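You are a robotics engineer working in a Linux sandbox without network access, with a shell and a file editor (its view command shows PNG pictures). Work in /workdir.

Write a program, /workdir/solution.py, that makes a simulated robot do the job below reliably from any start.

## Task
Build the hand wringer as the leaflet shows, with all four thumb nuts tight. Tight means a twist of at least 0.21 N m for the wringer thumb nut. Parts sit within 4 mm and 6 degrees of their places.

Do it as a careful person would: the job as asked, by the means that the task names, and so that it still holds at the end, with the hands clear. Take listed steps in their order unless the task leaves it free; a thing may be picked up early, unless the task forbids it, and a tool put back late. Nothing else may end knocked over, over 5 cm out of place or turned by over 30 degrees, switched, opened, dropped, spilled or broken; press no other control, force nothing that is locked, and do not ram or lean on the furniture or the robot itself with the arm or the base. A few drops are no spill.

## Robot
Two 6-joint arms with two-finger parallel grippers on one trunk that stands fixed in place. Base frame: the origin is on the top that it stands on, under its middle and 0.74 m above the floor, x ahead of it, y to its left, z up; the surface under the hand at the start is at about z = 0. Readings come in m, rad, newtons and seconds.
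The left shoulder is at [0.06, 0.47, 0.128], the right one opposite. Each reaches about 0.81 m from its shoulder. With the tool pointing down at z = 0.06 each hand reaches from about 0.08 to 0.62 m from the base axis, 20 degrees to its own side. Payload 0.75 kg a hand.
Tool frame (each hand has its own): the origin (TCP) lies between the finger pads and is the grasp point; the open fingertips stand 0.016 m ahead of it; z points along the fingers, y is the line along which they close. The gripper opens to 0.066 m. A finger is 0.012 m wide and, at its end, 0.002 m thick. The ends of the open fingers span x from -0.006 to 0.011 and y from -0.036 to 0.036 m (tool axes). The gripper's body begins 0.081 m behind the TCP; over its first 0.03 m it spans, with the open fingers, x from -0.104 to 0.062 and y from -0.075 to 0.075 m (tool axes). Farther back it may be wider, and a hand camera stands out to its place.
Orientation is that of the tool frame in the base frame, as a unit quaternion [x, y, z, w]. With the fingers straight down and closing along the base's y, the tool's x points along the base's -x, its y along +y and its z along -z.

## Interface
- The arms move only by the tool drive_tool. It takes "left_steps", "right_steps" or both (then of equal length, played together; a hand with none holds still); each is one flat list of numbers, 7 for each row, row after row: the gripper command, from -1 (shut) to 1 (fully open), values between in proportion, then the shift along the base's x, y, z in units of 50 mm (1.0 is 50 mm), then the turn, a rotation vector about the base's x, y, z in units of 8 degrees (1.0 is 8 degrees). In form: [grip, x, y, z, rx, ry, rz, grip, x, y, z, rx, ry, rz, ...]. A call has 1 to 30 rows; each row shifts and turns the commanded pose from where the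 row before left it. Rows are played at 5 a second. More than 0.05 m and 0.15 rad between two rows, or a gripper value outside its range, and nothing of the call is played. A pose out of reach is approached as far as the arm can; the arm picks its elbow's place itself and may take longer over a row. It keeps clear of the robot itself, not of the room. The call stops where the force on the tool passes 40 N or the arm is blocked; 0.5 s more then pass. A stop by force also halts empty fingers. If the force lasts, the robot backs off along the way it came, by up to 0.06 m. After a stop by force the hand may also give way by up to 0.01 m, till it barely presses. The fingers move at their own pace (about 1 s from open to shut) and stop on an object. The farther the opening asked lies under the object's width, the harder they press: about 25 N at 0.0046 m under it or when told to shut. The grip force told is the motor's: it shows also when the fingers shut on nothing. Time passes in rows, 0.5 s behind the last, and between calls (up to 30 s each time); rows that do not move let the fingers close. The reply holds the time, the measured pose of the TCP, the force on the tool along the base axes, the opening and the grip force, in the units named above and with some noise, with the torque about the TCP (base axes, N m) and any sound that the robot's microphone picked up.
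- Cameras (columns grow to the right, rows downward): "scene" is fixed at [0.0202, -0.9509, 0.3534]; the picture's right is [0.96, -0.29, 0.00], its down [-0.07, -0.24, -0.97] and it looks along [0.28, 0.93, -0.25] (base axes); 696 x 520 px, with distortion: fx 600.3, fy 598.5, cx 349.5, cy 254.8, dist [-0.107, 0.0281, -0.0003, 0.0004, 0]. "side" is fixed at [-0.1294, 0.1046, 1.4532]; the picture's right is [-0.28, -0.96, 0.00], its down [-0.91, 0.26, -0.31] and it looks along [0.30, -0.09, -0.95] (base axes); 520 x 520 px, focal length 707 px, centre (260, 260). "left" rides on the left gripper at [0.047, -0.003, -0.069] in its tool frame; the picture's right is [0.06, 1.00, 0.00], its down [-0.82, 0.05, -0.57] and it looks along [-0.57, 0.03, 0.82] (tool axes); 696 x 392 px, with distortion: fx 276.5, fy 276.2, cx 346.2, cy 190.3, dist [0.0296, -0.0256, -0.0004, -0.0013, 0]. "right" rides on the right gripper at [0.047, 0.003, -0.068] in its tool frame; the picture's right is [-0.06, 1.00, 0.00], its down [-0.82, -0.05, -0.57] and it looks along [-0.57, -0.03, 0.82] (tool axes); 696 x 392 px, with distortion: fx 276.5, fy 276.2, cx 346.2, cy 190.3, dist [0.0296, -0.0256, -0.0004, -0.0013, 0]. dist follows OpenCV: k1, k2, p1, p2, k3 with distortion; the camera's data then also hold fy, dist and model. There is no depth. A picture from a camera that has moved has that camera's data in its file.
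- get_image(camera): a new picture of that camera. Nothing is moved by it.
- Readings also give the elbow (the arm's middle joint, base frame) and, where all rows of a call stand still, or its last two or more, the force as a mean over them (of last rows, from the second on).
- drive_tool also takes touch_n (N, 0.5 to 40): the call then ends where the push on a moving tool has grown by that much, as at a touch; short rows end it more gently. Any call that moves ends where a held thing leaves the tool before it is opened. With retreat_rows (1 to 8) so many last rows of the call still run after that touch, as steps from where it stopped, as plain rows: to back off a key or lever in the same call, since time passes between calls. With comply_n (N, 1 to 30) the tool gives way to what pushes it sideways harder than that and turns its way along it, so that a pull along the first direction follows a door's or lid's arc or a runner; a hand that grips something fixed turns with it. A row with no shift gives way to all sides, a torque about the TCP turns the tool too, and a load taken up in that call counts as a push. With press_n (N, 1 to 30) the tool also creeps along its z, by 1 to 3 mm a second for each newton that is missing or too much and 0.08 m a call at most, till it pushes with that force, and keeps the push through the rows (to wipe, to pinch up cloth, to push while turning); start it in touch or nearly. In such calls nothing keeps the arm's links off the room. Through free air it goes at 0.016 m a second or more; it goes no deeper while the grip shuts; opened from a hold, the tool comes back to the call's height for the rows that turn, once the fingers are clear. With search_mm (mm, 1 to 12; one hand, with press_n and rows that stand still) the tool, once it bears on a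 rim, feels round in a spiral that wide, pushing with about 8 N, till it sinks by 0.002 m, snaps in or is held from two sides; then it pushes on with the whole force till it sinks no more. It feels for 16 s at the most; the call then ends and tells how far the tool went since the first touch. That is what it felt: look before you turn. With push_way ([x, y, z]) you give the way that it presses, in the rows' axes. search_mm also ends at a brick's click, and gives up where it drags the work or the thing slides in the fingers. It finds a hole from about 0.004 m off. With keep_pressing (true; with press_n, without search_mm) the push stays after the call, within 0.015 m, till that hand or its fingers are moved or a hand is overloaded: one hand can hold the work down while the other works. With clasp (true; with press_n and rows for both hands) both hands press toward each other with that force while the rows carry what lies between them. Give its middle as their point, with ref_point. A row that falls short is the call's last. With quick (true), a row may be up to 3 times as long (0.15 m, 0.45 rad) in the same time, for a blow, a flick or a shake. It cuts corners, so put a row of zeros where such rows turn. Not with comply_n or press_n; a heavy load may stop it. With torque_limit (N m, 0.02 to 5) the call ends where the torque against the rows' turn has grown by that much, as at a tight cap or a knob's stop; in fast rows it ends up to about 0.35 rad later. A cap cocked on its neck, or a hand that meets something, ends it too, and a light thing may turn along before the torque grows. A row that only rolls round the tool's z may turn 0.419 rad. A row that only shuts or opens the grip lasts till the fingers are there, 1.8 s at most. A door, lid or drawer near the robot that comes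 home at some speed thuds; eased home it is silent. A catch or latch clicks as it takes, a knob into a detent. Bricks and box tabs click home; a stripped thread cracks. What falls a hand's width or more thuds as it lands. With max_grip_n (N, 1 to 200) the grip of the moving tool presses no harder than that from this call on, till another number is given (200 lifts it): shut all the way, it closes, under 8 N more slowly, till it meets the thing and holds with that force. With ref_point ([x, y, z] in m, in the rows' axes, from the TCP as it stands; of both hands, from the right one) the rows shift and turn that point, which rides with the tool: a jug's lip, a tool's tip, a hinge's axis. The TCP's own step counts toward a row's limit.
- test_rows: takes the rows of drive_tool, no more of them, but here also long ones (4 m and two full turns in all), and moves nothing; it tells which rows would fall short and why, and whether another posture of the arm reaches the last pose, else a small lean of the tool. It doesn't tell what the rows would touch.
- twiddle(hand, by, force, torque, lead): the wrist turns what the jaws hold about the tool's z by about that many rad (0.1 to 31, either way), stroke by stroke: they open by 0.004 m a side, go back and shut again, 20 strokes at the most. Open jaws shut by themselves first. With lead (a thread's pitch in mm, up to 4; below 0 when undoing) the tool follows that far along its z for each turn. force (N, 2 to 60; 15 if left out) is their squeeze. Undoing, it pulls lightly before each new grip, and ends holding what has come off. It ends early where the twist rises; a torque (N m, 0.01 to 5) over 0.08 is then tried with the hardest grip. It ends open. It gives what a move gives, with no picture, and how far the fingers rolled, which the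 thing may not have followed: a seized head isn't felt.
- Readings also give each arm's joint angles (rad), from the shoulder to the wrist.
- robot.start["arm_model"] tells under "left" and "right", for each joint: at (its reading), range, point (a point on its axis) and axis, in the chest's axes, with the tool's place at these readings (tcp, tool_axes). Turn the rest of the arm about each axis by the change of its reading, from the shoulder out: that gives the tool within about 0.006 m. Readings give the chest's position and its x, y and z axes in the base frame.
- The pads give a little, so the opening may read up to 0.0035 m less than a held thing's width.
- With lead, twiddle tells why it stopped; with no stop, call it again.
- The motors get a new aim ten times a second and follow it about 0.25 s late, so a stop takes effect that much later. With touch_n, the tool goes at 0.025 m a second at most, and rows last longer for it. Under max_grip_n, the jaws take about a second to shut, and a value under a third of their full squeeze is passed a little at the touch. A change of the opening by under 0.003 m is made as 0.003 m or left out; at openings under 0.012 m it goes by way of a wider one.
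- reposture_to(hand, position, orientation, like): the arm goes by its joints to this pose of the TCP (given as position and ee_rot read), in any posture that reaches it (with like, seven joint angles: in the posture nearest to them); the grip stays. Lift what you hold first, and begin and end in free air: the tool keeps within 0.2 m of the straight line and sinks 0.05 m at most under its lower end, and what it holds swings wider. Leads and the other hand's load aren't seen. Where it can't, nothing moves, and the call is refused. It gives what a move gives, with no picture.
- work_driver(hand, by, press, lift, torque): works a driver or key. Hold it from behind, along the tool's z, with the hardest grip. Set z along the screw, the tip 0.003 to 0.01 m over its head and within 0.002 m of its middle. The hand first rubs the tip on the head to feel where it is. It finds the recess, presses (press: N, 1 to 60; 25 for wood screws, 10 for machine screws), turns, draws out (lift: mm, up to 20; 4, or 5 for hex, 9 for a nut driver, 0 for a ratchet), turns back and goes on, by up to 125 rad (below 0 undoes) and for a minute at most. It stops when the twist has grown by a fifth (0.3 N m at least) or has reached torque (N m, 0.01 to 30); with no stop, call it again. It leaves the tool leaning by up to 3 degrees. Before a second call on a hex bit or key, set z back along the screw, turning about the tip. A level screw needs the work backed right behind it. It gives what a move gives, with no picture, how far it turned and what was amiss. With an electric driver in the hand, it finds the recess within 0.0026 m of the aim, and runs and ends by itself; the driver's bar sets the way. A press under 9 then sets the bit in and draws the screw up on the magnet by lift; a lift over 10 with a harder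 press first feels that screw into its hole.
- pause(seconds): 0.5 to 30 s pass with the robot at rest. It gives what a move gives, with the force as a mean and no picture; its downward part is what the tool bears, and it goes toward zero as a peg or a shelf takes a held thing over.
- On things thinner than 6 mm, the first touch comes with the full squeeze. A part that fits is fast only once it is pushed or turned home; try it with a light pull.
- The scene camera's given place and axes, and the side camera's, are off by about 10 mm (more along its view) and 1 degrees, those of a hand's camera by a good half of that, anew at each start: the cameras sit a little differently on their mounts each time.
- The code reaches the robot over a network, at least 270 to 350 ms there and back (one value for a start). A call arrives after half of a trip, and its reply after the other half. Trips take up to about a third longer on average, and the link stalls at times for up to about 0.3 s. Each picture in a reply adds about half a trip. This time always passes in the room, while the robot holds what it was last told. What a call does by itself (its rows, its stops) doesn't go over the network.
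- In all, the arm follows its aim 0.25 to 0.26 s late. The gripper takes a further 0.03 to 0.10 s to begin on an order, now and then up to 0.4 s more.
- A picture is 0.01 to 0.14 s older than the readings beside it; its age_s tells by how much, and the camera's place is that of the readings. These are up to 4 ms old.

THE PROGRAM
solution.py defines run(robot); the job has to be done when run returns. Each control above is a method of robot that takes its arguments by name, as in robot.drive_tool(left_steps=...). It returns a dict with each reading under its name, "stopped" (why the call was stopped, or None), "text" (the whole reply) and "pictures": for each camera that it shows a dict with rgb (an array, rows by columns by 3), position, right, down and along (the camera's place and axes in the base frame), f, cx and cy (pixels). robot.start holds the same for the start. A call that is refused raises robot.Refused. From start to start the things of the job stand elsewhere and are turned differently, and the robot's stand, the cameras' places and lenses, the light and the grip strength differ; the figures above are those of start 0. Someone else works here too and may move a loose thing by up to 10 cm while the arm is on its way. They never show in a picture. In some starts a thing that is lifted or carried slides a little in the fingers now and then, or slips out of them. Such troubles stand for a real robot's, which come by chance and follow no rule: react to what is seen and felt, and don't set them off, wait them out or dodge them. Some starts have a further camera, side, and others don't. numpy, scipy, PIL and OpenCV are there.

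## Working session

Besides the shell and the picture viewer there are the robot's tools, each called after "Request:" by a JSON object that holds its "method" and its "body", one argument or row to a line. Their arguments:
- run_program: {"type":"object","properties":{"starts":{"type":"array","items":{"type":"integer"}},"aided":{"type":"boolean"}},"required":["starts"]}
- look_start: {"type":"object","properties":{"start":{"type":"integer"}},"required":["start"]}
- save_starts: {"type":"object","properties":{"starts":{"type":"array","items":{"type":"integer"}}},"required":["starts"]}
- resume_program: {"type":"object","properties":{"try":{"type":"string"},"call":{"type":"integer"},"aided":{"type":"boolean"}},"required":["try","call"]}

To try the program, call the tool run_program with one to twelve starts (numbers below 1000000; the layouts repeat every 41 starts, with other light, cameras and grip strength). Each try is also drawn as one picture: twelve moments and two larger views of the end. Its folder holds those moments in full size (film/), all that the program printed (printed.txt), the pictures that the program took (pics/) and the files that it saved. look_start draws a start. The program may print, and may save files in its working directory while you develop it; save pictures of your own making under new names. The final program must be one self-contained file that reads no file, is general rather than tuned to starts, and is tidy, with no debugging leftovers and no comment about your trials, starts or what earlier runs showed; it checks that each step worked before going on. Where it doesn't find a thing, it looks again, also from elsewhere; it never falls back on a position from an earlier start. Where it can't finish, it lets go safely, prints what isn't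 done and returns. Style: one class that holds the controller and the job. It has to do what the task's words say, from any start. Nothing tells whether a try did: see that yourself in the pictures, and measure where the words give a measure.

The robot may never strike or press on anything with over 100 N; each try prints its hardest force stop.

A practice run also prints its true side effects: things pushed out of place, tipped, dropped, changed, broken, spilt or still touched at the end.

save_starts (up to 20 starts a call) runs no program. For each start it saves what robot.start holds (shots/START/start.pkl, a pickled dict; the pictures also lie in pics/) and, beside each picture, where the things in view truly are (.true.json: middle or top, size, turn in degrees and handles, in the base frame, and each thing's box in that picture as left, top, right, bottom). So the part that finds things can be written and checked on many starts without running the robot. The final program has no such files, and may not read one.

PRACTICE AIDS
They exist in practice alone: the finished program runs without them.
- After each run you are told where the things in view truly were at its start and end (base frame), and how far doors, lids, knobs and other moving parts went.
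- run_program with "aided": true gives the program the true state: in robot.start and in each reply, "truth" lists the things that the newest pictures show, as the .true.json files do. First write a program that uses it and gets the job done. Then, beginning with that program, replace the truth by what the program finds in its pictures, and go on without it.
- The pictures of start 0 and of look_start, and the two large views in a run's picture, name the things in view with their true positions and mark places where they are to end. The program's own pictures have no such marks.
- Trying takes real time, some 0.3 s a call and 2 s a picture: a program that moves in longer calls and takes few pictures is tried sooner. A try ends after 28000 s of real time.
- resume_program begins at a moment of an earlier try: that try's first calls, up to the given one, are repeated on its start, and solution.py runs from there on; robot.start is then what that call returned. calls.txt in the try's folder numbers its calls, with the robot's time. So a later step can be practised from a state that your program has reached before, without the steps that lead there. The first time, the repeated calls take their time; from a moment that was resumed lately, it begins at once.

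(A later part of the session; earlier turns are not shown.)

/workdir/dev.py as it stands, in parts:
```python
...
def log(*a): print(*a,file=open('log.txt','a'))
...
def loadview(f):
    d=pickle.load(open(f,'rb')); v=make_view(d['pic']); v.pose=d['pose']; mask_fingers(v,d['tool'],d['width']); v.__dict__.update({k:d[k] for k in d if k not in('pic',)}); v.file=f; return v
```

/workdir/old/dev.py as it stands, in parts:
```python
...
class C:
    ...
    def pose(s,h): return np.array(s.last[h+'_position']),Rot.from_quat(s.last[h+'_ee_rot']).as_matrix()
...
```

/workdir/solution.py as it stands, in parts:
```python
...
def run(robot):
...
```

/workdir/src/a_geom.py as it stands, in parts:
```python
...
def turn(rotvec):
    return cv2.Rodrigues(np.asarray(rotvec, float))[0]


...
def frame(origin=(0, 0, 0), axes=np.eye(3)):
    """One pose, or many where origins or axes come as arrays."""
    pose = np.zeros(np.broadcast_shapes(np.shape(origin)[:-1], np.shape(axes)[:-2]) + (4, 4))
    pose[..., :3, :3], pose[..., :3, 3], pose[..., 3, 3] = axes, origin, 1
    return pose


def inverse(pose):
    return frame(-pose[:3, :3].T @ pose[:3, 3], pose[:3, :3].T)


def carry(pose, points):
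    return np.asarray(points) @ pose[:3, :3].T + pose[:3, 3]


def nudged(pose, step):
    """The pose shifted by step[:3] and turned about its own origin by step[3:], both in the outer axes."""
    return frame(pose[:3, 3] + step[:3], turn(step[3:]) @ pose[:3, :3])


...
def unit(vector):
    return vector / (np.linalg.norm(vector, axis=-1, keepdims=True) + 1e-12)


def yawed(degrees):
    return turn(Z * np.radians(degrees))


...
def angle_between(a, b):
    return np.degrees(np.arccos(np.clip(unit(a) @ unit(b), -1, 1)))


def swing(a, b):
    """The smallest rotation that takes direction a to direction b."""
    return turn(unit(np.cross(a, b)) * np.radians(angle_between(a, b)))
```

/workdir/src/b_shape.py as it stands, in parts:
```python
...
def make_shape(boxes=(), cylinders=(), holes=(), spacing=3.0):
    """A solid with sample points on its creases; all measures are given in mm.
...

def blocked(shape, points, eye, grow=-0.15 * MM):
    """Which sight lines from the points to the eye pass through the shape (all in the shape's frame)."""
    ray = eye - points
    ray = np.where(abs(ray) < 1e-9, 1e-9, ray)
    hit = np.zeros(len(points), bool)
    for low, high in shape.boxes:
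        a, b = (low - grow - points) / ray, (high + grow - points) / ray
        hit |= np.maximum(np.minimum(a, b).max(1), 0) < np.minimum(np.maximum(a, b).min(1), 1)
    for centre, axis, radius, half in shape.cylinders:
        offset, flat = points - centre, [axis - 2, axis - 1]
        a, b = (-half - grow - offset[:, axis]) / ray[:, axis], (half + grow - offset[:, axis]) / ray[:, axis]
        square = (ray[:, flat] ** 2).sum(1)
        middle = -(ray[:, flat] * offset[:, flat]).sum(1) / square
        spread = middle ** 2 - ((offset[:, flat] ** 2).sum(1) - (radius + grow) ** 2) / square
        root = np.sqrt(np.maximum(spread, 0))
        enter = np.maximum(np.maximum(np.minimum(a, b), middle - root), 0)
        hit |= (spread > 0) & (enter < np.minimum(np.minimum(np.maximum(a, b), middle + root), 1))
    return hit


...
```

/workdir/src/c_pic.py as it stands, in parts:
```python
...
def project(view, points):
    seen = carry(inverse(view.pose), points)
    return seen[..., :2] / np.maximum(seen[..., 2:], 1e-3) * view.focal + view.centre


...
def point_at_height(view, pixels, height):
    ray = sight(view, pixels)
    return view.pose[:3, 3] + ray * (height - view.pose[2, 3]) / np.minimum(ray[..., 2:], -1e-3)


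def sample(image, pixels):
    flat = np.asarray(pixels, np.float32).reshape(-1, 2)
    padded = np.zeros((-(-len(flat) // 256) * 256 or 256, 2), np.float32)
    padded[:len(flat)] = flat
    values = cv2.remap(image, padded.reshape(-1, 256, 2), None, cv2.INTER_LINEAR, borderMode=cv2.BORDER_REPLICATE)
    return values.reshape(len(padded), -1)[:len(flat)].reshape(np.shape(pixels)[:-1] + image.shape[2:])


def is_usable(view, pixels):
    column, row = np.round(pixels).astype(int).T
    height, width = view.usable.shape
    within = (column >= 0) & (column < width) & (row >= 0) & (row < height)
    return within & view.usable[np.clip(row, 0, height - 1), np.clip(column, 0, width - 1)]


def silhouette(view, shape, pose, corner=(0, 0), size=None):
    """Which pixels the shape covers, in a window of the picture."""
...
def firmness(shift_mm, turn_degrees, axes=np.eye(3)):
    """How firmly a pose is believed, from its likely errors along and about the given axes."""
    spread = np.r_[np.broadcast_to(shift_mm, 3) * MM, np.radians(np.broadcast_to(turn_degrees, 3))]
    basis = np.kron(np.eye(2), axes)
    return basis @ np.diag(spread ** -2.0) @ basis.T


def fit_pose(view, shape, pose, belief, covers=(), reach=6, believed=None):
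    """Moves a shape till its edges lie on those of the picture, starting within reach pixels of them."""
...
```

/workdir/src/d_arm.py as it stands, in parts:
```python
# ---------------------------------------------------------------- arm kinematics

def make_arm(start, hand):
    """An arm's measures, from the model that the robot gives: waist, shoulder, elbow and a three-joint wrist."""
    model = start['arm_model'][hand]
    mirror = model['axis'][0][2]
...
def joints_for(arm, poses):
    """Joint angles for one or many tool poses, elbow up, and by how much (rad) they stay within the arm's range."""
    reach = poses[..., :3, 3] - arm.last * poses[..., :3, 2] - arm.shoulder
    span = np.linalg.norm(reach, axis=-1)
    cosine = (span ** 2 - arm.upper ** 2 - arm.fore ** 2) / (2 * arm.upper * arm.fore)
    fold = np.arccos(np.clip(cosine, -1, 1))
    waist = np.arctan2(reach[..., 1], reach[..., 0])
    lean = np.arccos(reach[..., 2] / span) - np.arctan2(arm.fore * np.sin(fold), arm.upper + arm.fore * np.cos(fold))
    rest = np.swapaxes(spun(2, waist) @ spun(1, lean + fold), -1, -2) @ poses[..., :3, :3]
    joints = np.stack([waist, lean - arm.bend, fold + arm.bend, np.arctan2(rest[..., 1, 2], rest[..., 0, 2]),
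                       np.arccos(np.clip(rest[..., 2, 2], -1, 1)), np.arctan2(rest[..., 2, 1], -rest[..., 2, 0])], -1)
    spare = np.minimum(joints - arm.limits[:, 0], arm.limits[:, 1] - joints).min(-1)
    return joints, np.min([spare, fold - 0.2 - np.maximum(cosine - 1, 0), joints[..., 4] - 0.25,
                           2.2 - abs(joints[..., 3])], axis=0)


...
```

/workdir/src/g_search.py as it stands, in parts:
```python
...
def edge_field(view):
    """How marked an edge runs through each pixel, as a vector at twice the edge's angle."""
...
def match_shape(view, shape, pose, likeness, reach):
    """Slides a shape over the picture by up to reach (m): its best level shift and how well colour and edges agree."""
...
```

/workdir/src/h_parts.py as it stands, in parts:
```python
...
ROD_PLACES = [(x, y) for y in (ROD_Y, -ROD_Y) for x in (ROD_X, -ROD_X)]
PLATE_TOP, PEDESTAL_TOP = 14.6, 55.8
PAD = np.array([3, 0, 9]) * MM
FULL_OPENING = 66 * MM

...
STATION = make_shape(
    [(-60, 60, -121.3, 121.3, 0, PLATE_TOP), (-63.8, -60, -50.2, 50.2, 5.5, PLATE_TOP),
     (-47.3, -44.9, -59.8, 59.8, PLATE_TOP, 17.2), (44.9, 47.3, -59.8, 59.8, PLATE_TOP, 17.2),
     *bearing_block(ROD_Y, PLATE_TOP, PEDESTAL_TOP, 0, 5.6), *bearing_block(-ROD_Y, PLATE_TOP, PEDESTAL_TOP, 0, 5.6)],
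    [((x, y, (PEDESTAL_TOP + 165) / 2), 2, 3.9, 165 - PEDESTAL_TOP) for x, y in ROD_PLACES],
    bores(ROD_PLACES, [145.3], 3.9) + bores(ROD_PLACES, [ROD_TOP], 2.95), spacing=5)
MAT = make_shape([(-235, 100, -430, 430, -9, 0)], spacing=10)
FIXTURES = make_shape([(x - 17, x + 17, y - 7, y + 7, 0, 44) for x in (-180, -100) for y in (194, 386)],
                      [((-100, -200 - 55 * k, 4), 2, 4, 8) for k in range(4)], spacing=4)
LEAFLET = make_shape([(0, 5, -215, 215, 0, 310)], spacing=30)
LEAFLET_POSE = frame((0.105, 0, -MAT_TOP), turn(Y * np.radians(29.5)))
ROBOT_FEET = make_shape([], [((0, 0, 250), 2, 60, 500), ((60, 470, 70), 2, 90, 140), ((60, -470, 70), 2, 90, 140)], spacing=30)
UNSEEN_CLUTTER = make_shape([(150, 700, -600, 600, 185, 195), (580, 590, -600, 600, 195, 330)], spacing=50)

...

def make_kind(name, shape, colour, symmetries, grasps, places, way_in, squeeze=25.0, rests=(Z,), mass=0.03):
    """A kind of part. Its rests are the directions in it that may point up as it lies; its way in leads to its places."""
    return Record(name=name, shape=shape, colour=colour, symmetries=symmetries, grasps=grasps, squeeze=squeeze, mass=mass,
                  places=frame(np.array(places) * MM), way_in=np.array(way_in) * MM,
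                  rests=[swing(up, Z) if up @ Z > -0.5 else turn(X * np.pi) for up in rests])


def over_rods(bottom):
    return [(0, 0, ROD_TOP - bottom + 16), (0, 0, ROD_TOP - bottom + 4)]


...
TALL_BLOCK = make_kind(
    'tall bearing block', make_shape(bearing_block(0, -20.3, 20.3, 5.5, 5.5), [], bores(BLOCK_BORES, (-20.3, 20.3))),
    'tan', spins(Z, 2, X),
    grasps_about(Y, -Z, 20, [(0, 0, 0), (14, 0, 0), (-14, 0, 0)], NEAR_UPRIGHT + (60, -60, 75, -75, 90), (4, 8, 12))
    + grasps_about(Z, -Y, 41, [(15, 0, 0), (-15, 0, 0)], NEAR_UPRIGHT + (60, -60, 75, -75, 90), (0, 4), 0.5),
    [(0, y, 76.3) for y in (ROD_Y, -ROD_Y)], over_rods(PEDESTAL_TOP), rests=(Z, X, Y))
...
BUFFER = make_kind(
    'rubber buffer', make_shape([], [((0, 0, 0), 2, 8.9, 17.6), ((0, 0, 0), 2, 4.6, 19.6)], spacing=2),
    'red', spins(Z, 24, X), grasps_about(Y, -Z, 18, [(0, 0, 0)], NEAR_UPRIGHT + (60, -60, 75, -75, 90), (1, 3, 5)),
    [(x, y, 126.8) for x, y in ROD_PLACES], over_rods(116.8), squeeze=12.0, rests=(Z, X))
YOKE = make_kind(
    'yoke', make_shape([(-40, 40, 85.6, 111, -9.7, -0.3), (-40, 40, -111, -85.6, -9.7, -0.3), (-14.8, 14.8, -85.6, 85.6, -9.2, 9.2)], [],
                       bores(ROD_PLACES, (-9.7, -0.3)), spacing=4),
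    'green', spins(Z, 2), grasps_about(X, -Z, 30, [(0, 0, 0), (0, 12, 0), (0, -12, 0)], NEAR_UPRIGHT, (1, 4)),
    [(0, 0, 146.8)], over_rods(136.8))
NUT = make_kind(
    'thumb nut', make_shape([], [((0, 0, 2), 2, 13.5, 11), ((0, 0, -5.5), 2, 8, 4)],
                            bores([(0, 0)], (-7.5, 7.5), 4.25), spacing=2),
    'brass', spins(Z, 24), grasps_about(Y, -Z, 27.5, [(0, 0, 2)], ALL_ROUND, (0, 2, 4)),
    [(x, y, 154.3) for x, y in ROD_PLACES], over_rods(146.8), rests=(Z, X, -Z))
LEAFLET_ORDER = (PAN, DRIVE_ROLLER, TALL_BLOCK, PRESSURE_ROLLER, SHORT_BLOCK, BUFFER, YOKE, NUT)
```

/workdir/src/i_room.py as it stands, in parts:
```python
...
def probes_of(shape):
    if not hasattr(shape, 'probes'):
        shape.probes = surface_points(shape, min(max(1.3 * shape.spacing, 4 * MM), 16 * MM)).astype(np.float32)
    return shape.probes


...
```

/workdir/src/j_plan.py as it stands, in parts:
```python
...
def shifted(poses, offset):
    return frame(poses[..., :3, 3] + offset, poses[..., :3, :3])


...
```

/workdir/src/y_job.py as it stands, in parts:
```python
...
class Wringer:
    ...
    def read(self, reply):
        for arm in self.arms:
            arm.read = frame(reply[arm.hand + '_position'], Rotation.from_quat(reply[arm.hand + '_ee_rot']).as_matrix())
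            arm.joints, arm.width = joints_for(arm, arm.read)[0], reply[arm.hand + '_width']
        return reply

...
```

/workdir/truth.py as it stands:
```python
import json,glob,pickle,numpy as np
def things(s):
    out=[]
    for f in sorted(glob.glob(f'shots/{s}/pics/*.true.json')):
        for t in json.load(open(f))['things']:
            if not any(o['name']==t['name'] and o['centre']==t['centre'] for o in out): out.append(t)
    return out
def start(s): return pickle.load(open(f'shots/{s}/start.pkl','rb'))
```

View /tmp/o.png

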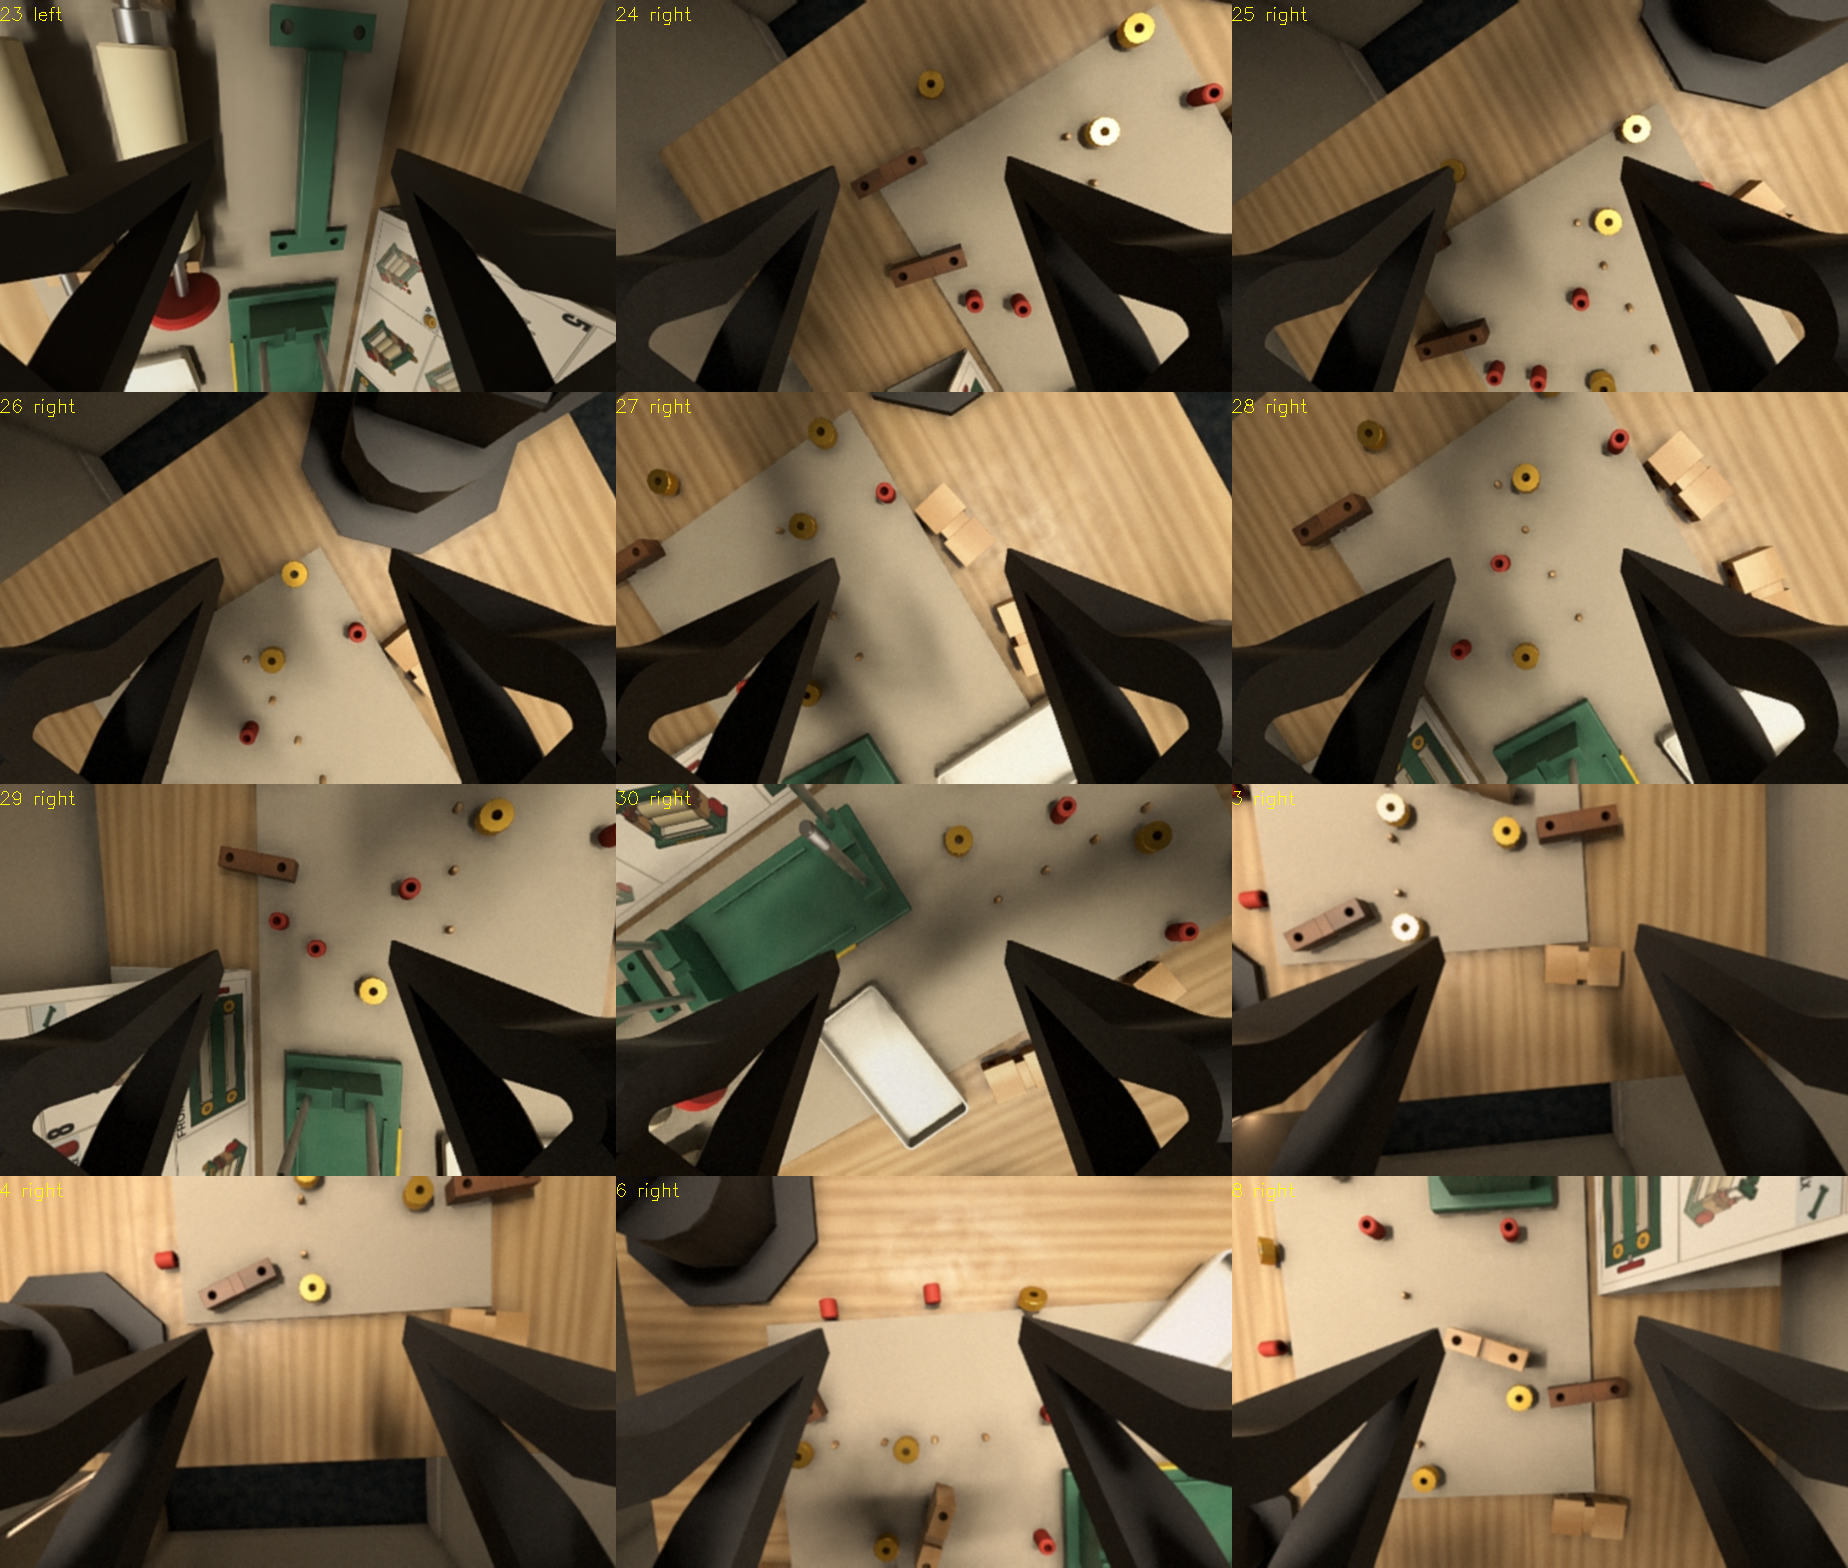

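```bash
cd /workdir; cat > tmp_a.py <<'E'
from dev import *
import truth
import matplotlib
E
python tmp_a.py 2>&1 | tail -1; cat > tmp_a.py <<'E'
from dev import *
import truth
R={}; REF=[]
def tint(rgb):
    l=np.log(rgb+6); return np.stack([l[...,0]-l[...,1],l[...,1]-l[...,2],l[...,1]],-1)
for s in (2,7,13,15,18,19,24,25,29,34):
    T=truth.things(s)
    for f in sorted(glob.glob(f'runs/010_start{s}/view*.pkl'))[11:]:
        v=loadview(f); t3=tint(v.rgb)
        g=carry(v.station,np.array([(x,y,0) for x in np.arange(-.22,.09,.01) for y in np.arange(-.42,.42,.01)])); g=g[(g-v.pose[:3,3])@v.pose[:3,2]>.05]
        px=project(v,g); px=px[is_usable(v,px)]
        if len(px)<100: continue
        ref=np.median(sample(t3,px),0); REF.append((s,v.hand=='left',*ref))
        g=carry(v.station,np.array([(x,y,-.009) for x in np.r_[np.arange(-.3,-.25,.01),np.arange(.12,.2,.01)] for y in np.arange(-.38,-.24,.01)])); px=project(v,g); px=px[is_usable(v,px)&((g-v.pose[:3,3])@v.pose[:3,2]>.05)]
        if len(px)>20: R.setdefault('wood',[]).append(np.median(sample(t3,px),0)-ref)
        for t in T:
            c=np.array(t['centre']); a=np.arange(12)*np.pi/6
            if (c-v.pose[:3,3])@v.pose[:3,2]<.05 or np.linalg.norm(c-v.pose[:3,3])>.4: continue
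            px=project(v,c+.007*(np.outer(np.cos(a),v.pose[:3,0])+np.outer(np.sin(a),v.pose[:3,1])))
            if is_usable(v,px).all(): R.setdefault(t['name'],[]).append(np.median(sample(t3,px),0)-ref)
im=np.full((800,1500,3),255,np.uint8); cols=[(0,0,255),(0,160,0),(255,0,0),(0,200,255),(255,0,255),(200,200,0),(0,0,0),(120,120,120),(0,90,160)]
for k,(n,a) in enumerate(R.items()):
    a=np.array(a); print('%-20s'%n,len(a),*[np.percentile(a[:,j],[3,25,50,75,97]).round(2) for j in range(3)])
    cv2.putText(im,n,(10,20+20*k),0,.5,cols[k],1)
    for p in a: cv2.circle(im,(int(500+p[0]*600),int(650-p[1]*500)),2,cols[k],-1)
cv2.imwrite('/tmp/o.png',im)
REF=np.array(REF)
for s in (2,7,13,18,24):
  for h in(0,1):
    r=REF[(REF[:,0]==s)&(REF[:,1]==h)][:,2:]
    if len(r): print(s,h,r.mean(0),r.std(0))
E
python tmp_a.py
```

```text
ModuleNotFoundError: No module named 'matplotlib'
wood                 172 [0.   0.11 0.13 0.14 0.15] [0.06 0.15 0.2  0.21 0.24] [-0.79 -0.31 -0.17  0.01  0.22]
pressure roller      67 [-0.09 -0.02 -0.01  0.    0.02] [-0.09  0.02  0.03  0.04  0.08] [-0.23  0.27  0.37  0.43  0.64]
drive roller         63 [-0.09 -0.03 -0.    0.    0.03] [-0.05  0.01  0.02  0.04  0.12] [-0.23  0.23  0.38  0.47  0.65]
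wringer yoke         48 [-0.51 -0.48 -0.46 -0.42 -0.33] [0.03 0.06 0.07 0.08 0.1 ] [-0.98 -0.54 -0.37 -0.23 -0.08]
drip pan             60 [-0.11 -0.09 -0.07 -0.05 -0.03] [-0.2  -0.15 -0.12 -0.08 -0.06] [0.17 0.34 0.46 0.58 0.76]
wringer thumb nut    286 [-0.08  0.16  0.2   0.22  0.29] [0.08 0.73 0.83 0.9  1.06] [-0.97 -0.55 -0.34  0.03  0.55]
short bearing block  147 [0.13 0.23 0.28 0.3  0.33] [0.01 0.14 0.2  0.24 0.3 ] [-1.6  -1.04 -0.77 -0.55 -0.21]
rubber buffer        295 [0.29 0.7  0.84 0.9  0.98] [-0.01  0.03  0.06  0.1   0.16] [-1.72 -1.26 -1.   -0.81 -0.38]
tall bearing block   128 [0.09 0.15 0.17 0.19 0.21] [0.11 0.19 0.23 0.26 0.31] [-0.93 -0.67 -0.37 -0.16  0.25]
2 0 [0.129 0.235 4.795] [0.004 0.006 0.106]
2 1 [0.097 0.208 4.948] [0.002 0.009 0.157]
7 0 [0.125 0.207 5.205] [0.006 0.007 0.109]
7 1 [0.085 0.201 5.165] [0.006 0.012 0.16 ]
13 1 [0.11  0.209 5.   ] [0.001 0.014 0.115]
18 0 [0.108 0.221 4.994] [0.002 0.008 0.137]
18 1 [0.094 0.213 4.933] [0.001 0.015 0.176]
24 0 [0.052 0.146 4.988] [0.004 0.006 0.13 ]
24 1 [0.086 0.184 4.87 ] [0.002 0.008 0.14 ]
```

View /tmp/o.png

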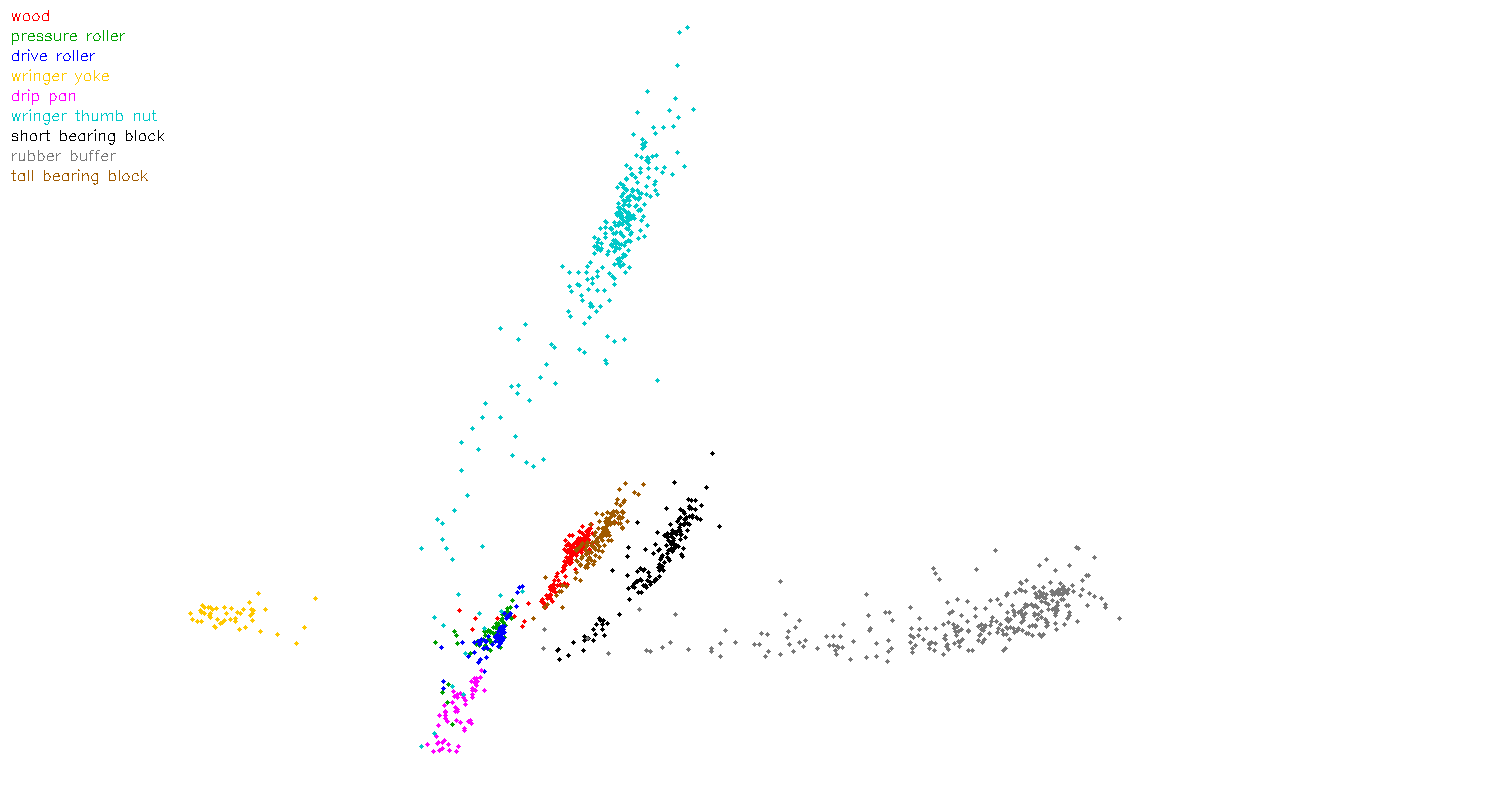

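```bash
cd /workdir; python - <<'E'
import re
p='src/d_arm.py'; s=open(p).read()
s=s.replace("""    return joints, np.min([spare, fold - 0.2 - np.maximum(cosine - 1, 0), joints[..., 4] - 0.25,
                           2.2 - abs(joints[..., 3])], axis=0)
""","""    elbow_out = arm.side * arm.upper * np.sin(lean) * np.sin(waist)
    return joints, np.min([spare, fold - 0.2 - np.maximum(cosine - 1, 0), joints[..., 4] - 0.25, 2.2 - abs(joints[..., 3]),
                           6 * (ELBOW_ROOM - elbow_out), 2 * (lean + 0.8)], axis=0)
""")
s=s.replace("# ---------------------------------------------------------------- arm kinematics\n","# ---------------------------------------------------------------- arm kinematics\n\nELBOW_ROOM = 0.115\n\n")
open(p,'w').write(s)
p='src/h_parts.py'; s=open(p).read()
s=s.replace("UNSEEN_CLUTTER =","WALLS = make_shape([(0, 700, 660, 665, 0, 500), (0, 700, -665, -660, 0, 500), (700, 705, -660, 660, 0, 500)], spacing=50)\nUNSEEN_CLUTTER =")
open(p,'w').write(s)
E
sed -n 1,8p src/d_arm.py; cat models.py | sed -n 60,200p
```

```text
# ---------------------------------------------------------------- arm kinematics

ELBOW_ROOM = 0.115


def make_arm(start, hand):
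    """An arm's measures, from the model that the robot gives: waist, shoulder, elbow and a three-joint wrist."""
    model = start['arm_model'][hand]
            if k<2:
                for r in (.1,.02): P,sc=max((match_shape(v,S0,frame(P[:3,3],yawed(a)),green(v),r) for a in(-4,0,4)),key=lambda x:x[1])
                P=fit_pose(v,S0,P,firmness(20,4),reach=16).pose
            f=fit_pose(v,S,P,firmness(20,4) if k<2 else firmness(4,.7),reach=8); v.fit=f
            if verbose: print(h,k,round(f.support,2),round(f.share,2),step_between(B,f.pose)[:3]*1e3)
            if f.support>.4: sights.append(make_sighting(v.arm,v,f)); sights[-1].view=v; B=calibrate(list(arms.values()),sights,B)
    for v in V: place(v)
    return st,V,arms,B,sights
def place(v): v.pose=true_tool(v.arm,v.joints)@camera_mount(v.arm,v.arm.errors)
dB=dict(px=60,py=121.3,pz=14.6,st=3.8,sy=50.2,s0=5.5,s1=14.7,ry=98.4,bx=39.8,nx=5.8,by=9.9,bz=55.8,nz=50.2,lx=46.1,lw=1.2,ly=59.8,lz=17.2,rx=28,rr=3.9,tz0=145.3,tz1=165,tz2=166.4,tr=2.95)
def block_shape(d):
    D=Record(**d); top=D.h-D.nt if 'nt' in d else D.h
    b=[(-D.l,-D.nx,-D.w,D.w,-D.h,D.h),(D.nx,D.l,-D.w,D.w,-D.h,D.h),(-D.nx,D.nx,-D.w,D.w,-D.h+D.nb,top)]
    return make_shape(b,[],[((s*D.hx,0,t*D.h),2,D.hr) for s in(-1,1) for t in(-1,1)])
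dT=dict(l=40,w=10,h=20.5,nx=5.8,nt=5.5,nb=5.5,hx=28,hr=4.75)
dS=dict(l=40,w=10,h=10,nx=5.8,nb=5.5,hx=28,hr=4.75)
def buffer_shape(d):
    D=Record(**d); return make_shape([],[((0,0,0),2,D.r,2*D.h)],[((0,0,t*D.h),2,D.hr) for t in(-1,1)],spacing=2.5)
dU=dict(r=9,h=10,hr=4.75)
def nut_shape(d):
    D=Record(**d); return make_shape([],[((0,0,D.h-D.t/2),2,D.r,D.t),((0,0,-D.t/2),2,D.ur,2*D.h-D.t)],[((0,0,t*D.h),2,D.hr) for t in(-1,1)],spacing=2.5)
dN=dict(r=13.6,h=7.5,t=10.5,ur=8,hr=4.3)
def yoke_shape(d):
    D=Record(**d)
    b=[(-D.x,D.x,*sorted((s*D.yi,s*D.yo)),-10,D.ez) for s in(-1,1)]+[(-D.bw,D.bw,-D.bl,D.bl,D.b0,D.b1)]
    return make_shape(b,[],[((s*D.hx,t*D.hy,z),2,D.hr) for s in(-1,1) for t in(-1,1) for z in(-10,D.ez)],spacing=4)
dY=dict(x=39.9,yi=85.6,yo=111,ez=0,bw=13.9,bl=86,b0=-9.7,b1=9.5,hx=28,hy=98.4,hr=4.6)
def pan_shape(d):
    D=Record(**d)
    b=[(-D.x,D.x,-D.y,D.y,-8.5,D.f)]
    for s in(-1,1): b+=[(*sorted((s*D.x,s*(D.x-D.w))),-D.y,D.y,D.f,D.t),(-D.x+D.w,D.x-D.w,*sorted((s*D.y,s*(D.y-D.w))),D.f,D.t)]
    return make_shape(b,spacing=4)
dP=dict(x=42.5,y=86,f=-6.5,w=3,t=8.5)
def roller_shape(d):
    D=Record(**d); c=[((0,0,0),1,D.r,2*D.l),((0,0,0),1,D.cr,2*D.cl),((0,(D.j1-D.j0)/2,0),1,D.jr,D.j0+D.j1)]
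    if 'wr' in d: c+=[((0,-(D.w0+D.w1)/2,0),1,D.wr,D.w1-D.w0)]
    return make_shape([],c,spacing=4)
dR=dict(r=20,l=69,cr=7.5,cl=86,jr=5,j0=112,j1=112)
dD=dict(r=20,l=69,cr=7.5,cl=86,jr=5,j0=132,j1=112,wr=30.5,w0=127,w1=137)
KIND={'drip pan':(pan_shape,dP),'drive roller':(roller_shape,dD),'pressure roller':(roller_shape,dR),'tall bearing block':(block_shape,dT),'short bearing block':(block_shape,dS),'wringer yoke':(yoke_shape,dY),'rubber buffer':(buffer_shape,dU),'wringer thumb nut':(nut_shape,dN)}
def true_pose(t):
    R=yawed(t['yaw']+90); c=np.array(t['centre'])
    if t['name']=='drive roller': c=c+R[:,1]*.013
    return frame(c,R)
```

```bash
cd /workdir; cat > src/k_find.py <<'E'
# ---------------------------------------------------------------- finding things in pictures

def ramp(values, low, high):
    return np.clip((values - low) / (high - low), 0, 1)


def tints_of(rgb):
    """Redness, yellowness and lightness, as logarithms."""
    red, green, blue = np.moveaxis(np.log(rgb + 6), -1, 0)
    return np.stack([red - green, green - blue, green], -1)


def mat_tints(views, station):
    grid = carry(station, [(x, y, 0) for x in np.arange(-0.22, 0.09, 0.01) for y in np.arange(-0.4, 0.4, 0.01)])
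    seen = [(view, project(view, grid)) for view in views]
    return np.median(np.concatenate([tints_of(sample(view.rgb, pixels[is_usable(view, pixels)]))
                                     for view, pixels in seen]), axis=0)


def likeness_of(view, colour):
    """How much each pixel looks like one of the parts' colours, judged against the mat as this camera shows it."""
    if not hasattr(view, 'colours'):
        red, yellow, light = np.moveaxis(tints_of(view.rgb) - view.arm.mat.astype(np.float32), -1, 0)
        scarlet, brass = ramp(red - 0.3 * yellow, 0.3, 0.5), ramp(yellow - red, 0.16, 0.34)
        brown = ramp(red - 0.6 * yellow, 0.05, 0.11) * (1 - scarlet)
        view.colours = {'red': scarlet, 'brown': brown, 'green': ramp(-red, 0.15, 0.3),
                        'brass': np.maximum(brass, ramp(view.rgb[..., 1], 238, 250)) * ramp(red, -0.3, -0.15),
                        'tan': ramp(red, 0.04, 0.11) * (1 - scarlet) * (1 - brass) * (1 - 0.8 * brown),
                        'cream': ramp(light, -0.2, 0.4) * ramp(-red, -0.11, -0.05) * ramp(yellow, -0.16, -0.06),
                        'white': ramp(-yellow, 0.02, 0.08) * ramp(light, -0.3, 0.1)}
    return view.colours[colour] * view.usable


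def search_station(view, pose, reach):
    likeness = likeness_of(view, 'green')
    for slide, yaws in ((reach, (-10, -5, 0, 5, 10)), (0.02, (-2, 0, 2))):
        pose, score = max((match_shape(view, STATION, frame(pose[:3, 3], yawed(yaw) @ pose[:3, :3]), likeness, slide)
                           for yaw in yaws), key=lambda each: each[1])
    return pose, score


def fit_station(view, pose):
    """The best of several fits, since the base's many parallel edges can catch a single one."""
    belief, scatter = firmness(20, 4), np.random.default_rng(0).normal(0, [4 * MM] * 3 + [0.02] * 3, (6, 6))
    best = max((fit_pose(view, STATION, pose, belief, reach=reach) for reach in (5, 16)), key=lambda fit: fit.support)
    for step in scatter:
        best = max(best, fit_pose(view, STATION, nudged(best.pose, step), belief, reach=8), key=lambda fit: fit.support)
    return best


def grounded(station, shape, pose):
    """The pose raised or lowered till the shape rests on the table, the mat or the rollers' cradles."""
    x, y, z = carry(inverse(station) @ pose, probes_of(shape)).T
    floor = np.where((x > MAT.low[0]) & (x < MAT.high[0]) & (abs(y) < MAT.high[1]), 0, -MAT_TOP)
    floor[(abs(abs(x + 0.14) - 0.04) < 0.015) & (abs(abs(y - 0.29) - 0.096) < 0.003)] = CRADLE_SEAT
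    return shifted(pose, Z * (floor - z).max())


def covers_of(view, things, pose, radius):
    """Those things that may hide something of this size at this pose."""
    def spread(centre, size):
        return np.degrees(np.arcsin(min(1, size / np.linalg.norm(centre - eye))))

    eye, found = view.pose[:3, 3], []
    for each in things:
        centre, size = carry(each.pose, (each.shape.low + each.shape.high) / 2), radius_of(each.shape)
        if angle_between(centre - eye, pose[:3, 3] - eye) < spread(centre, size) + spread(pose[:3, 3], radius):
            found.append(each)
    return found


def radius_of(shape):
    return np.linalg.norm(shape.high - shape.low) / 2


def rated(view, kind, fit):
    """The fit with a rating of how well edges and colour bear it out; real parts get over about 0.6."""
    likeness = likeness_of(view, kind.colour)
    body = silhouette(view, kind.shape, fit.pose)
    inner = (body > 0) & view.usable
    outer = (cv2.dilate(body, np.ones((7, 7))) > body) & view.usable
    fit.rating = 0.0
    if inner.sum() > 20 and outer.any():
        within, around = likeness[inner].mean(), likeness[outer].mean()
        fit.rating = (fit.support + 0.15 * (within - around)) * min(1, 2.5 * within) * min(1, 0.5 + fit.share)
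        fit.within, fit.around = within, around
    return fit


def fit_lying(view, kind, station, pose, covers, reach=6):
    """Fits a part that rests on the ground."""
    for width in (reach, 3.5):
        fit = fit_pose(view, kind.shape, pose, firmness((15, 15, 1.5), (12, 12, 20)), covers, width,
                       grounded(station, kind.shape, pose))
        pose = fit.pose
    return rated(view, kind, fit)


def search_part(view, kind, station, spot, reach, covers):
    """The best fit of a kind of part within reach of a spot, however it lies."""
    def matches(poses, slide):
        found = [match_shape(view, kind.shape, grounded(station, kind.shape, pose), likeness, slide) for pose in poses]
        return [pose for pose, _ in sorted(found, key=lambda each: -each[1])]

    likeness = likeness_of(view, kind.colour)
    coarse = matches(frame(spot, kind.attitudes), reach)[:4]
    fine = [matches([frame(pose[:3, 3], yawed(yaw) @ pose[:3, :3]) for yaw in (-5, 0, 5)], 0.01)[0] for pose in coarse]
    return max((fit_lying(view, kind, station, pose, covers) for pose in fine), key=lambda fit: fit.rating)


def hunt(view, kind, station, things, tries):
    """Fits of a kind of part wherever the picture shows its colour and edges, apart from the known things."""
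    rows, columns = np.indices(view.usable.shape)
    ground = point_at_height(view, np.dstack([columns, rows]), 0.02)
    x, y, _ = np.moveaxis(carry(inverse(station), ground), -1, 0)
    free = (view.usable & (x > -0.34) & (x < 0.25) & (abs(y) < 0.58)
            & (np.linalg.norm(ground - view.pose[:3, 3], axis=-1) < 0.42))
    for each in things:
        free &= cv2.dilate(silhouette(view, each.shape, each.pose), np.ones((7, 7))) == 0
    size = 0.35 * min(radius_of(kind.shape), 0.06) * view.focal[0] / view.pose[2, 3]
    found = []
    for _ in range(tries):
        field = edge_field(view) * free[..., None]
        layers = cv2.GaussianBlur(np.dstack([field, np.hypot(*field.T).T, likeness_of(view, kind.colour) * free]), (0, 0), size)
        interest = layers[..., 3] * np.sqrt(np.maximum(layers[..., 2] - np.hypot(*layers.T[:2]).T, 0)) * free
        _, best, _, (column, row) = cv2.minMaxLoc(interest)
        if best < 0.05:
            break
        spot, radius = ground[row, column], radius_of(kind.shape)
        fit = search_part(view, kind, station, spot, 0.7 * radius + 0.005, covers_of(view, things, frame(spot), 1.5 * radius))
        fit.interest = best
        found.append(fit)
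        free &= np.linalg.norm(ground - spot, axis=-1) > 0.7 * min(radius, 0.06)
        if fit.rating > 0.5:
            free &= cv2.dilate(silhouette(view, kind.shape, fit.pose), np.ones((7, 7))) == 0
    return found


E
python - <<'E'
p='/workdir/src/h_parts.py'; s=open(p).read()
s=s.replace("PLATE_TOP, PEDESTAL_TOP = 14.6, 55.8\n","PLATE_TOP, PEDESTAL_TOP = 14.6, 55.8\nCRADLE_SEAT = 36 * MM\n")
old=s[s.index("def make_kind("):s.index("def over_rods")]
new='''def distinct(rotations, symmetries):
    """Those rotations of a part that differ by more than one of its symmetries."""
    kept = []
    for each in rotations:
        if not kept or np.einsum('aij,bij->ab', np.array(kept), each @ symmetries[:, :3, :3]).max() < 2.97:
            kept.append(each)
    return np.array(kept)


def make_kind(name, shape, colour, symmetries, grasps, places, way_in, squeeze=25.0, rests=(Z,), leans=(), mass=0.03):
    """A kind of part. Its rests and leans are directions in it that may point up; its way in leads to its places."""
    def turned(ups):
        return distinct([yawed(yaw) @ (swing(up, Z) if up @ Z > -0.9 else turn(X * np.pi))
                         for up in ups for yaw in range(0, 360, 15 if radius_of(shape) > 0.03 else 30)], symmetries)

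    return Record(name=name, shape=shape, colour=colour, symmetries=symmetries, grasps=grasps, squeeze=squeeze, mass=mass,
                  places=frame(np.array(places) * MM), way_in=np.array(way_in) * MM, rests=turned(rests),
                  attitudes=turned(rests + leans))


'''
s=s.replace(old,new)
s=s.replace("squeeze=12.0, rests=(Z, X))","squeeze=12.0, rests=(Z, X), leans=(unit(X + 1.5 * Z),))")
s=s.replace("over_rods(146.8), rests=(Z, X, -Z))","over_rods(146.8), rests=(Z, X, -Z),\n    leans=(unit(X + 2 * Z), unit(X + 0.8 * Z)))")
open(p,'w').write(s)
p='/workdir/src/k_find.py'; s=open(p).read()
f='''def radius_of(shape):
    return np.linalg.norm(shape.high - shape.low) / 2


'''
s=s.replace(f,''); open(p,'w').write(s)
p='/workdir/src/b_shape.py'; s=open(p).read()
s=s.replace("def blocked(",f+"def blocked("); open(p,'w').write(s)
E
cat > v1.py <<'E'
from dev import *
import truth,sys
NAME={k.name:k for k in LEAFLET_ORDER}; NAME['wringer yoke']=YOKE; NAME['wringer thumb nut']=NUT
def views_of(run):
    V=[loadview(f) for f in sorted(glob.glob(f'runs/{run}/view*.pkl'))]; B=V[-1].station
    for h in('left','right'):
        A=Record(hand=h,mat=mat_tints([v for v in V[1:11] if v.hand==h],B))
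        for v in V:
            if v.hand==h: v.arm=A
    return V,B
def fixed(B): return [Record(shape=STATION,pose=B),Record(shape=FIXTURES,pose=B),Record(shape=LEAFLET,pose=B@LEAFLET_POSE),Record(shape=ROBOT_FEET,pose=frame())]
def tilt(k,P):
    a=angle_between(P[:3,2],Z); return min(a,180-a) if k in(BUFFER,TALL_BLOCK) else a
if __name__=='__main__':
  print([len(k.attitudes) for k in LEAFLET_ORDER])
  out=[]
  for s in map(int,sys.argv[1:]):
    V,B=views_of(f'010_start{s}'); T=truth.things(s); t0=time.process_time()
    S=[v for v in V[11:] if v.pose[2,3]>.27]
    for v in S:
        for k in LEAFLET_ORDER:
            for f in hunt(v,k,B,fixed(B),6):
                d,t=min(((np.linalg.norm(f.pose[:2,3]-t['centre'][:2]),t) for t in T if NAME[t['name']] is k),key=lambda x:x[0])
                out.append((s,v.file,k.name,f,d,t,tilt(k,f.pose)))
    print(s,len(S),'cpu',time.process_time()-t0)
  pickle.dump(out,open('/tmp/hunt%s.pkl'%sys.argv[1],'wb'))
E
(python v1.py 2 7 15 18 > /tmp/l1 2>&1 & python v1.py 19 24 25 29 34 >/tmp/l2 2>&1; wait); cat /tmp/l1 /tmp/l2
```

```text
Still running in the background as job /tmp/bash_jobs.1000/53df0df441c9 (pid 3792).
```

```bash
cat /tmp/l1 /tmp/l2; top -b -n1 | head -12
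```

```text
top - 20:52:00 up  2:09,  0 users,  load average: 2.10, 1.98, 1.56
Tasks: 87 total, 3 running, 84 sleep, 0 d-sleep, 0 stopped, 0 zombie
%Cpu(s): 95.6 us,  4.4 sy,  0.0 ni,  0.0 id,  0.0 wa,  0.0 hi,  0.0 si,  0.0 st 
MiB Mem :   3984.7 total,   2325.6 free,   1265.7 used,    618.2 buff/cache     
MiB Swap:      0.0 total,      0.0 free,      0.0 used.   2719.1 avail Mem 

  PID USER      PR  NI    VIRT    RES    SHR S  %CPU  %MEM     TIME+ COMMAND
 3798 agent     20   0  976468 510340  57552 R  91.8  12.5  11:14.90 python3.13
 3799 agent     20   0  976708 510724  57764 R  91.8  12.5  11:15.07 python3.13
  440 root      20   0   25144  19640   5628 S   4.8   0.5   1:02.35 python3.13
    1 root      10 -10   65728  13224   9984 S   0.0   0.3   0:36.61 process_a+
    2 root      20   0       0      0      0 S   0.0   0.0   0:00.00 kthreadd
```

```bash
kill -- -$(cat /tmp/bash_jobs.1000/53df0df441c9/pid); cd /workdir; cat > tmp_a.py <<'E'
from v1 import *
import cProfile,pstats
V,B=views_of('010_start18'); v=V[26]
def f():
    for k in LEAFLET_ORDER:
        t=time.process_time(); r=hunt(v,k,B,fixed(B),6); print(k.name,len(k.attitudes),'%.1f s'%(time.process_time()-t),[(round(float(x.interest),2),round(float(x.rating),2)) for x in r])
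cProfile.run('f()','/tmp/prof'); pstats.Stats('/tmp/prof').sort_stats('tottime').print_stats(12)
E
timeout 300 python tmp_a.py | cut -c1-160
```

```text
drip pan 12 1.0 s [(0.11, 0.64)]
drive roller 24 5.9 s [(0.26, 0.27), (0.2, 0.25), (0.16, 0.27), (0.15, 0.24), (0.13, 0.25), (0.09, 0.22)]
tall bearing block 36 2.8 s [(0.32, 0.31), (0.32, 0.32), (0.29, 0.53), (0.28, 0.76), (0.28, 0.32), (0.26, 0.25)]
pressure roller 12 2.9 s [(0.26, 0.28), (0.2, 0.25), (0.16, 0.27), (0.15, 0.29), (0.13, 0.25), (0.09, 0.24)]
short bearing block 72 0.1 s []
rubber buffer 19 0.3 s [(0.71, 1.01)]
yoke 12 0.1 s []
thumb nut 38 1.3 s [(0.59, 0.94), (0.57, 0.99), (0.36, 1.0), (0.16, 0.83)]
Mon Dec 28 20:52:22 2026    /tmp/prof

         2213271 function calls (2206871 primitive calls) in 14.385 seconds

   Ordered by: internal time
   List reduced from 239 to 12 due to restriction <12>

   ncalls  tottime  percall  cumtime  percall filename:lineno(function)
      903    5.747    0.006    5.747    0.006 {matchTemplate}
       31    1.272    0.041    1.272    0.041 {GaussianBlur}
    77979    0.738    0.000    0.738    0.000 {method 'reduce' of 'numpy.ufunc' objects}
     3227    0.643    0.000    0.914    0.000 /workdir/src/b_shape.py:58(blocked)
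      903    0.343    0.000    8.227    0.009 /workdir/src/g_search.py:16(match_shape)
        8    0.342    0.043   14.379    1.797 /workdir/src/k_find.py:107(hunt)
    29157    0.284    0.000    0.290    0.000 /workdir/src/a_geom.py:38(carry)
     1575    0.237    0.000    1.123    0.001 /workdir/src/b_shape.py:78(edge_samples)
```

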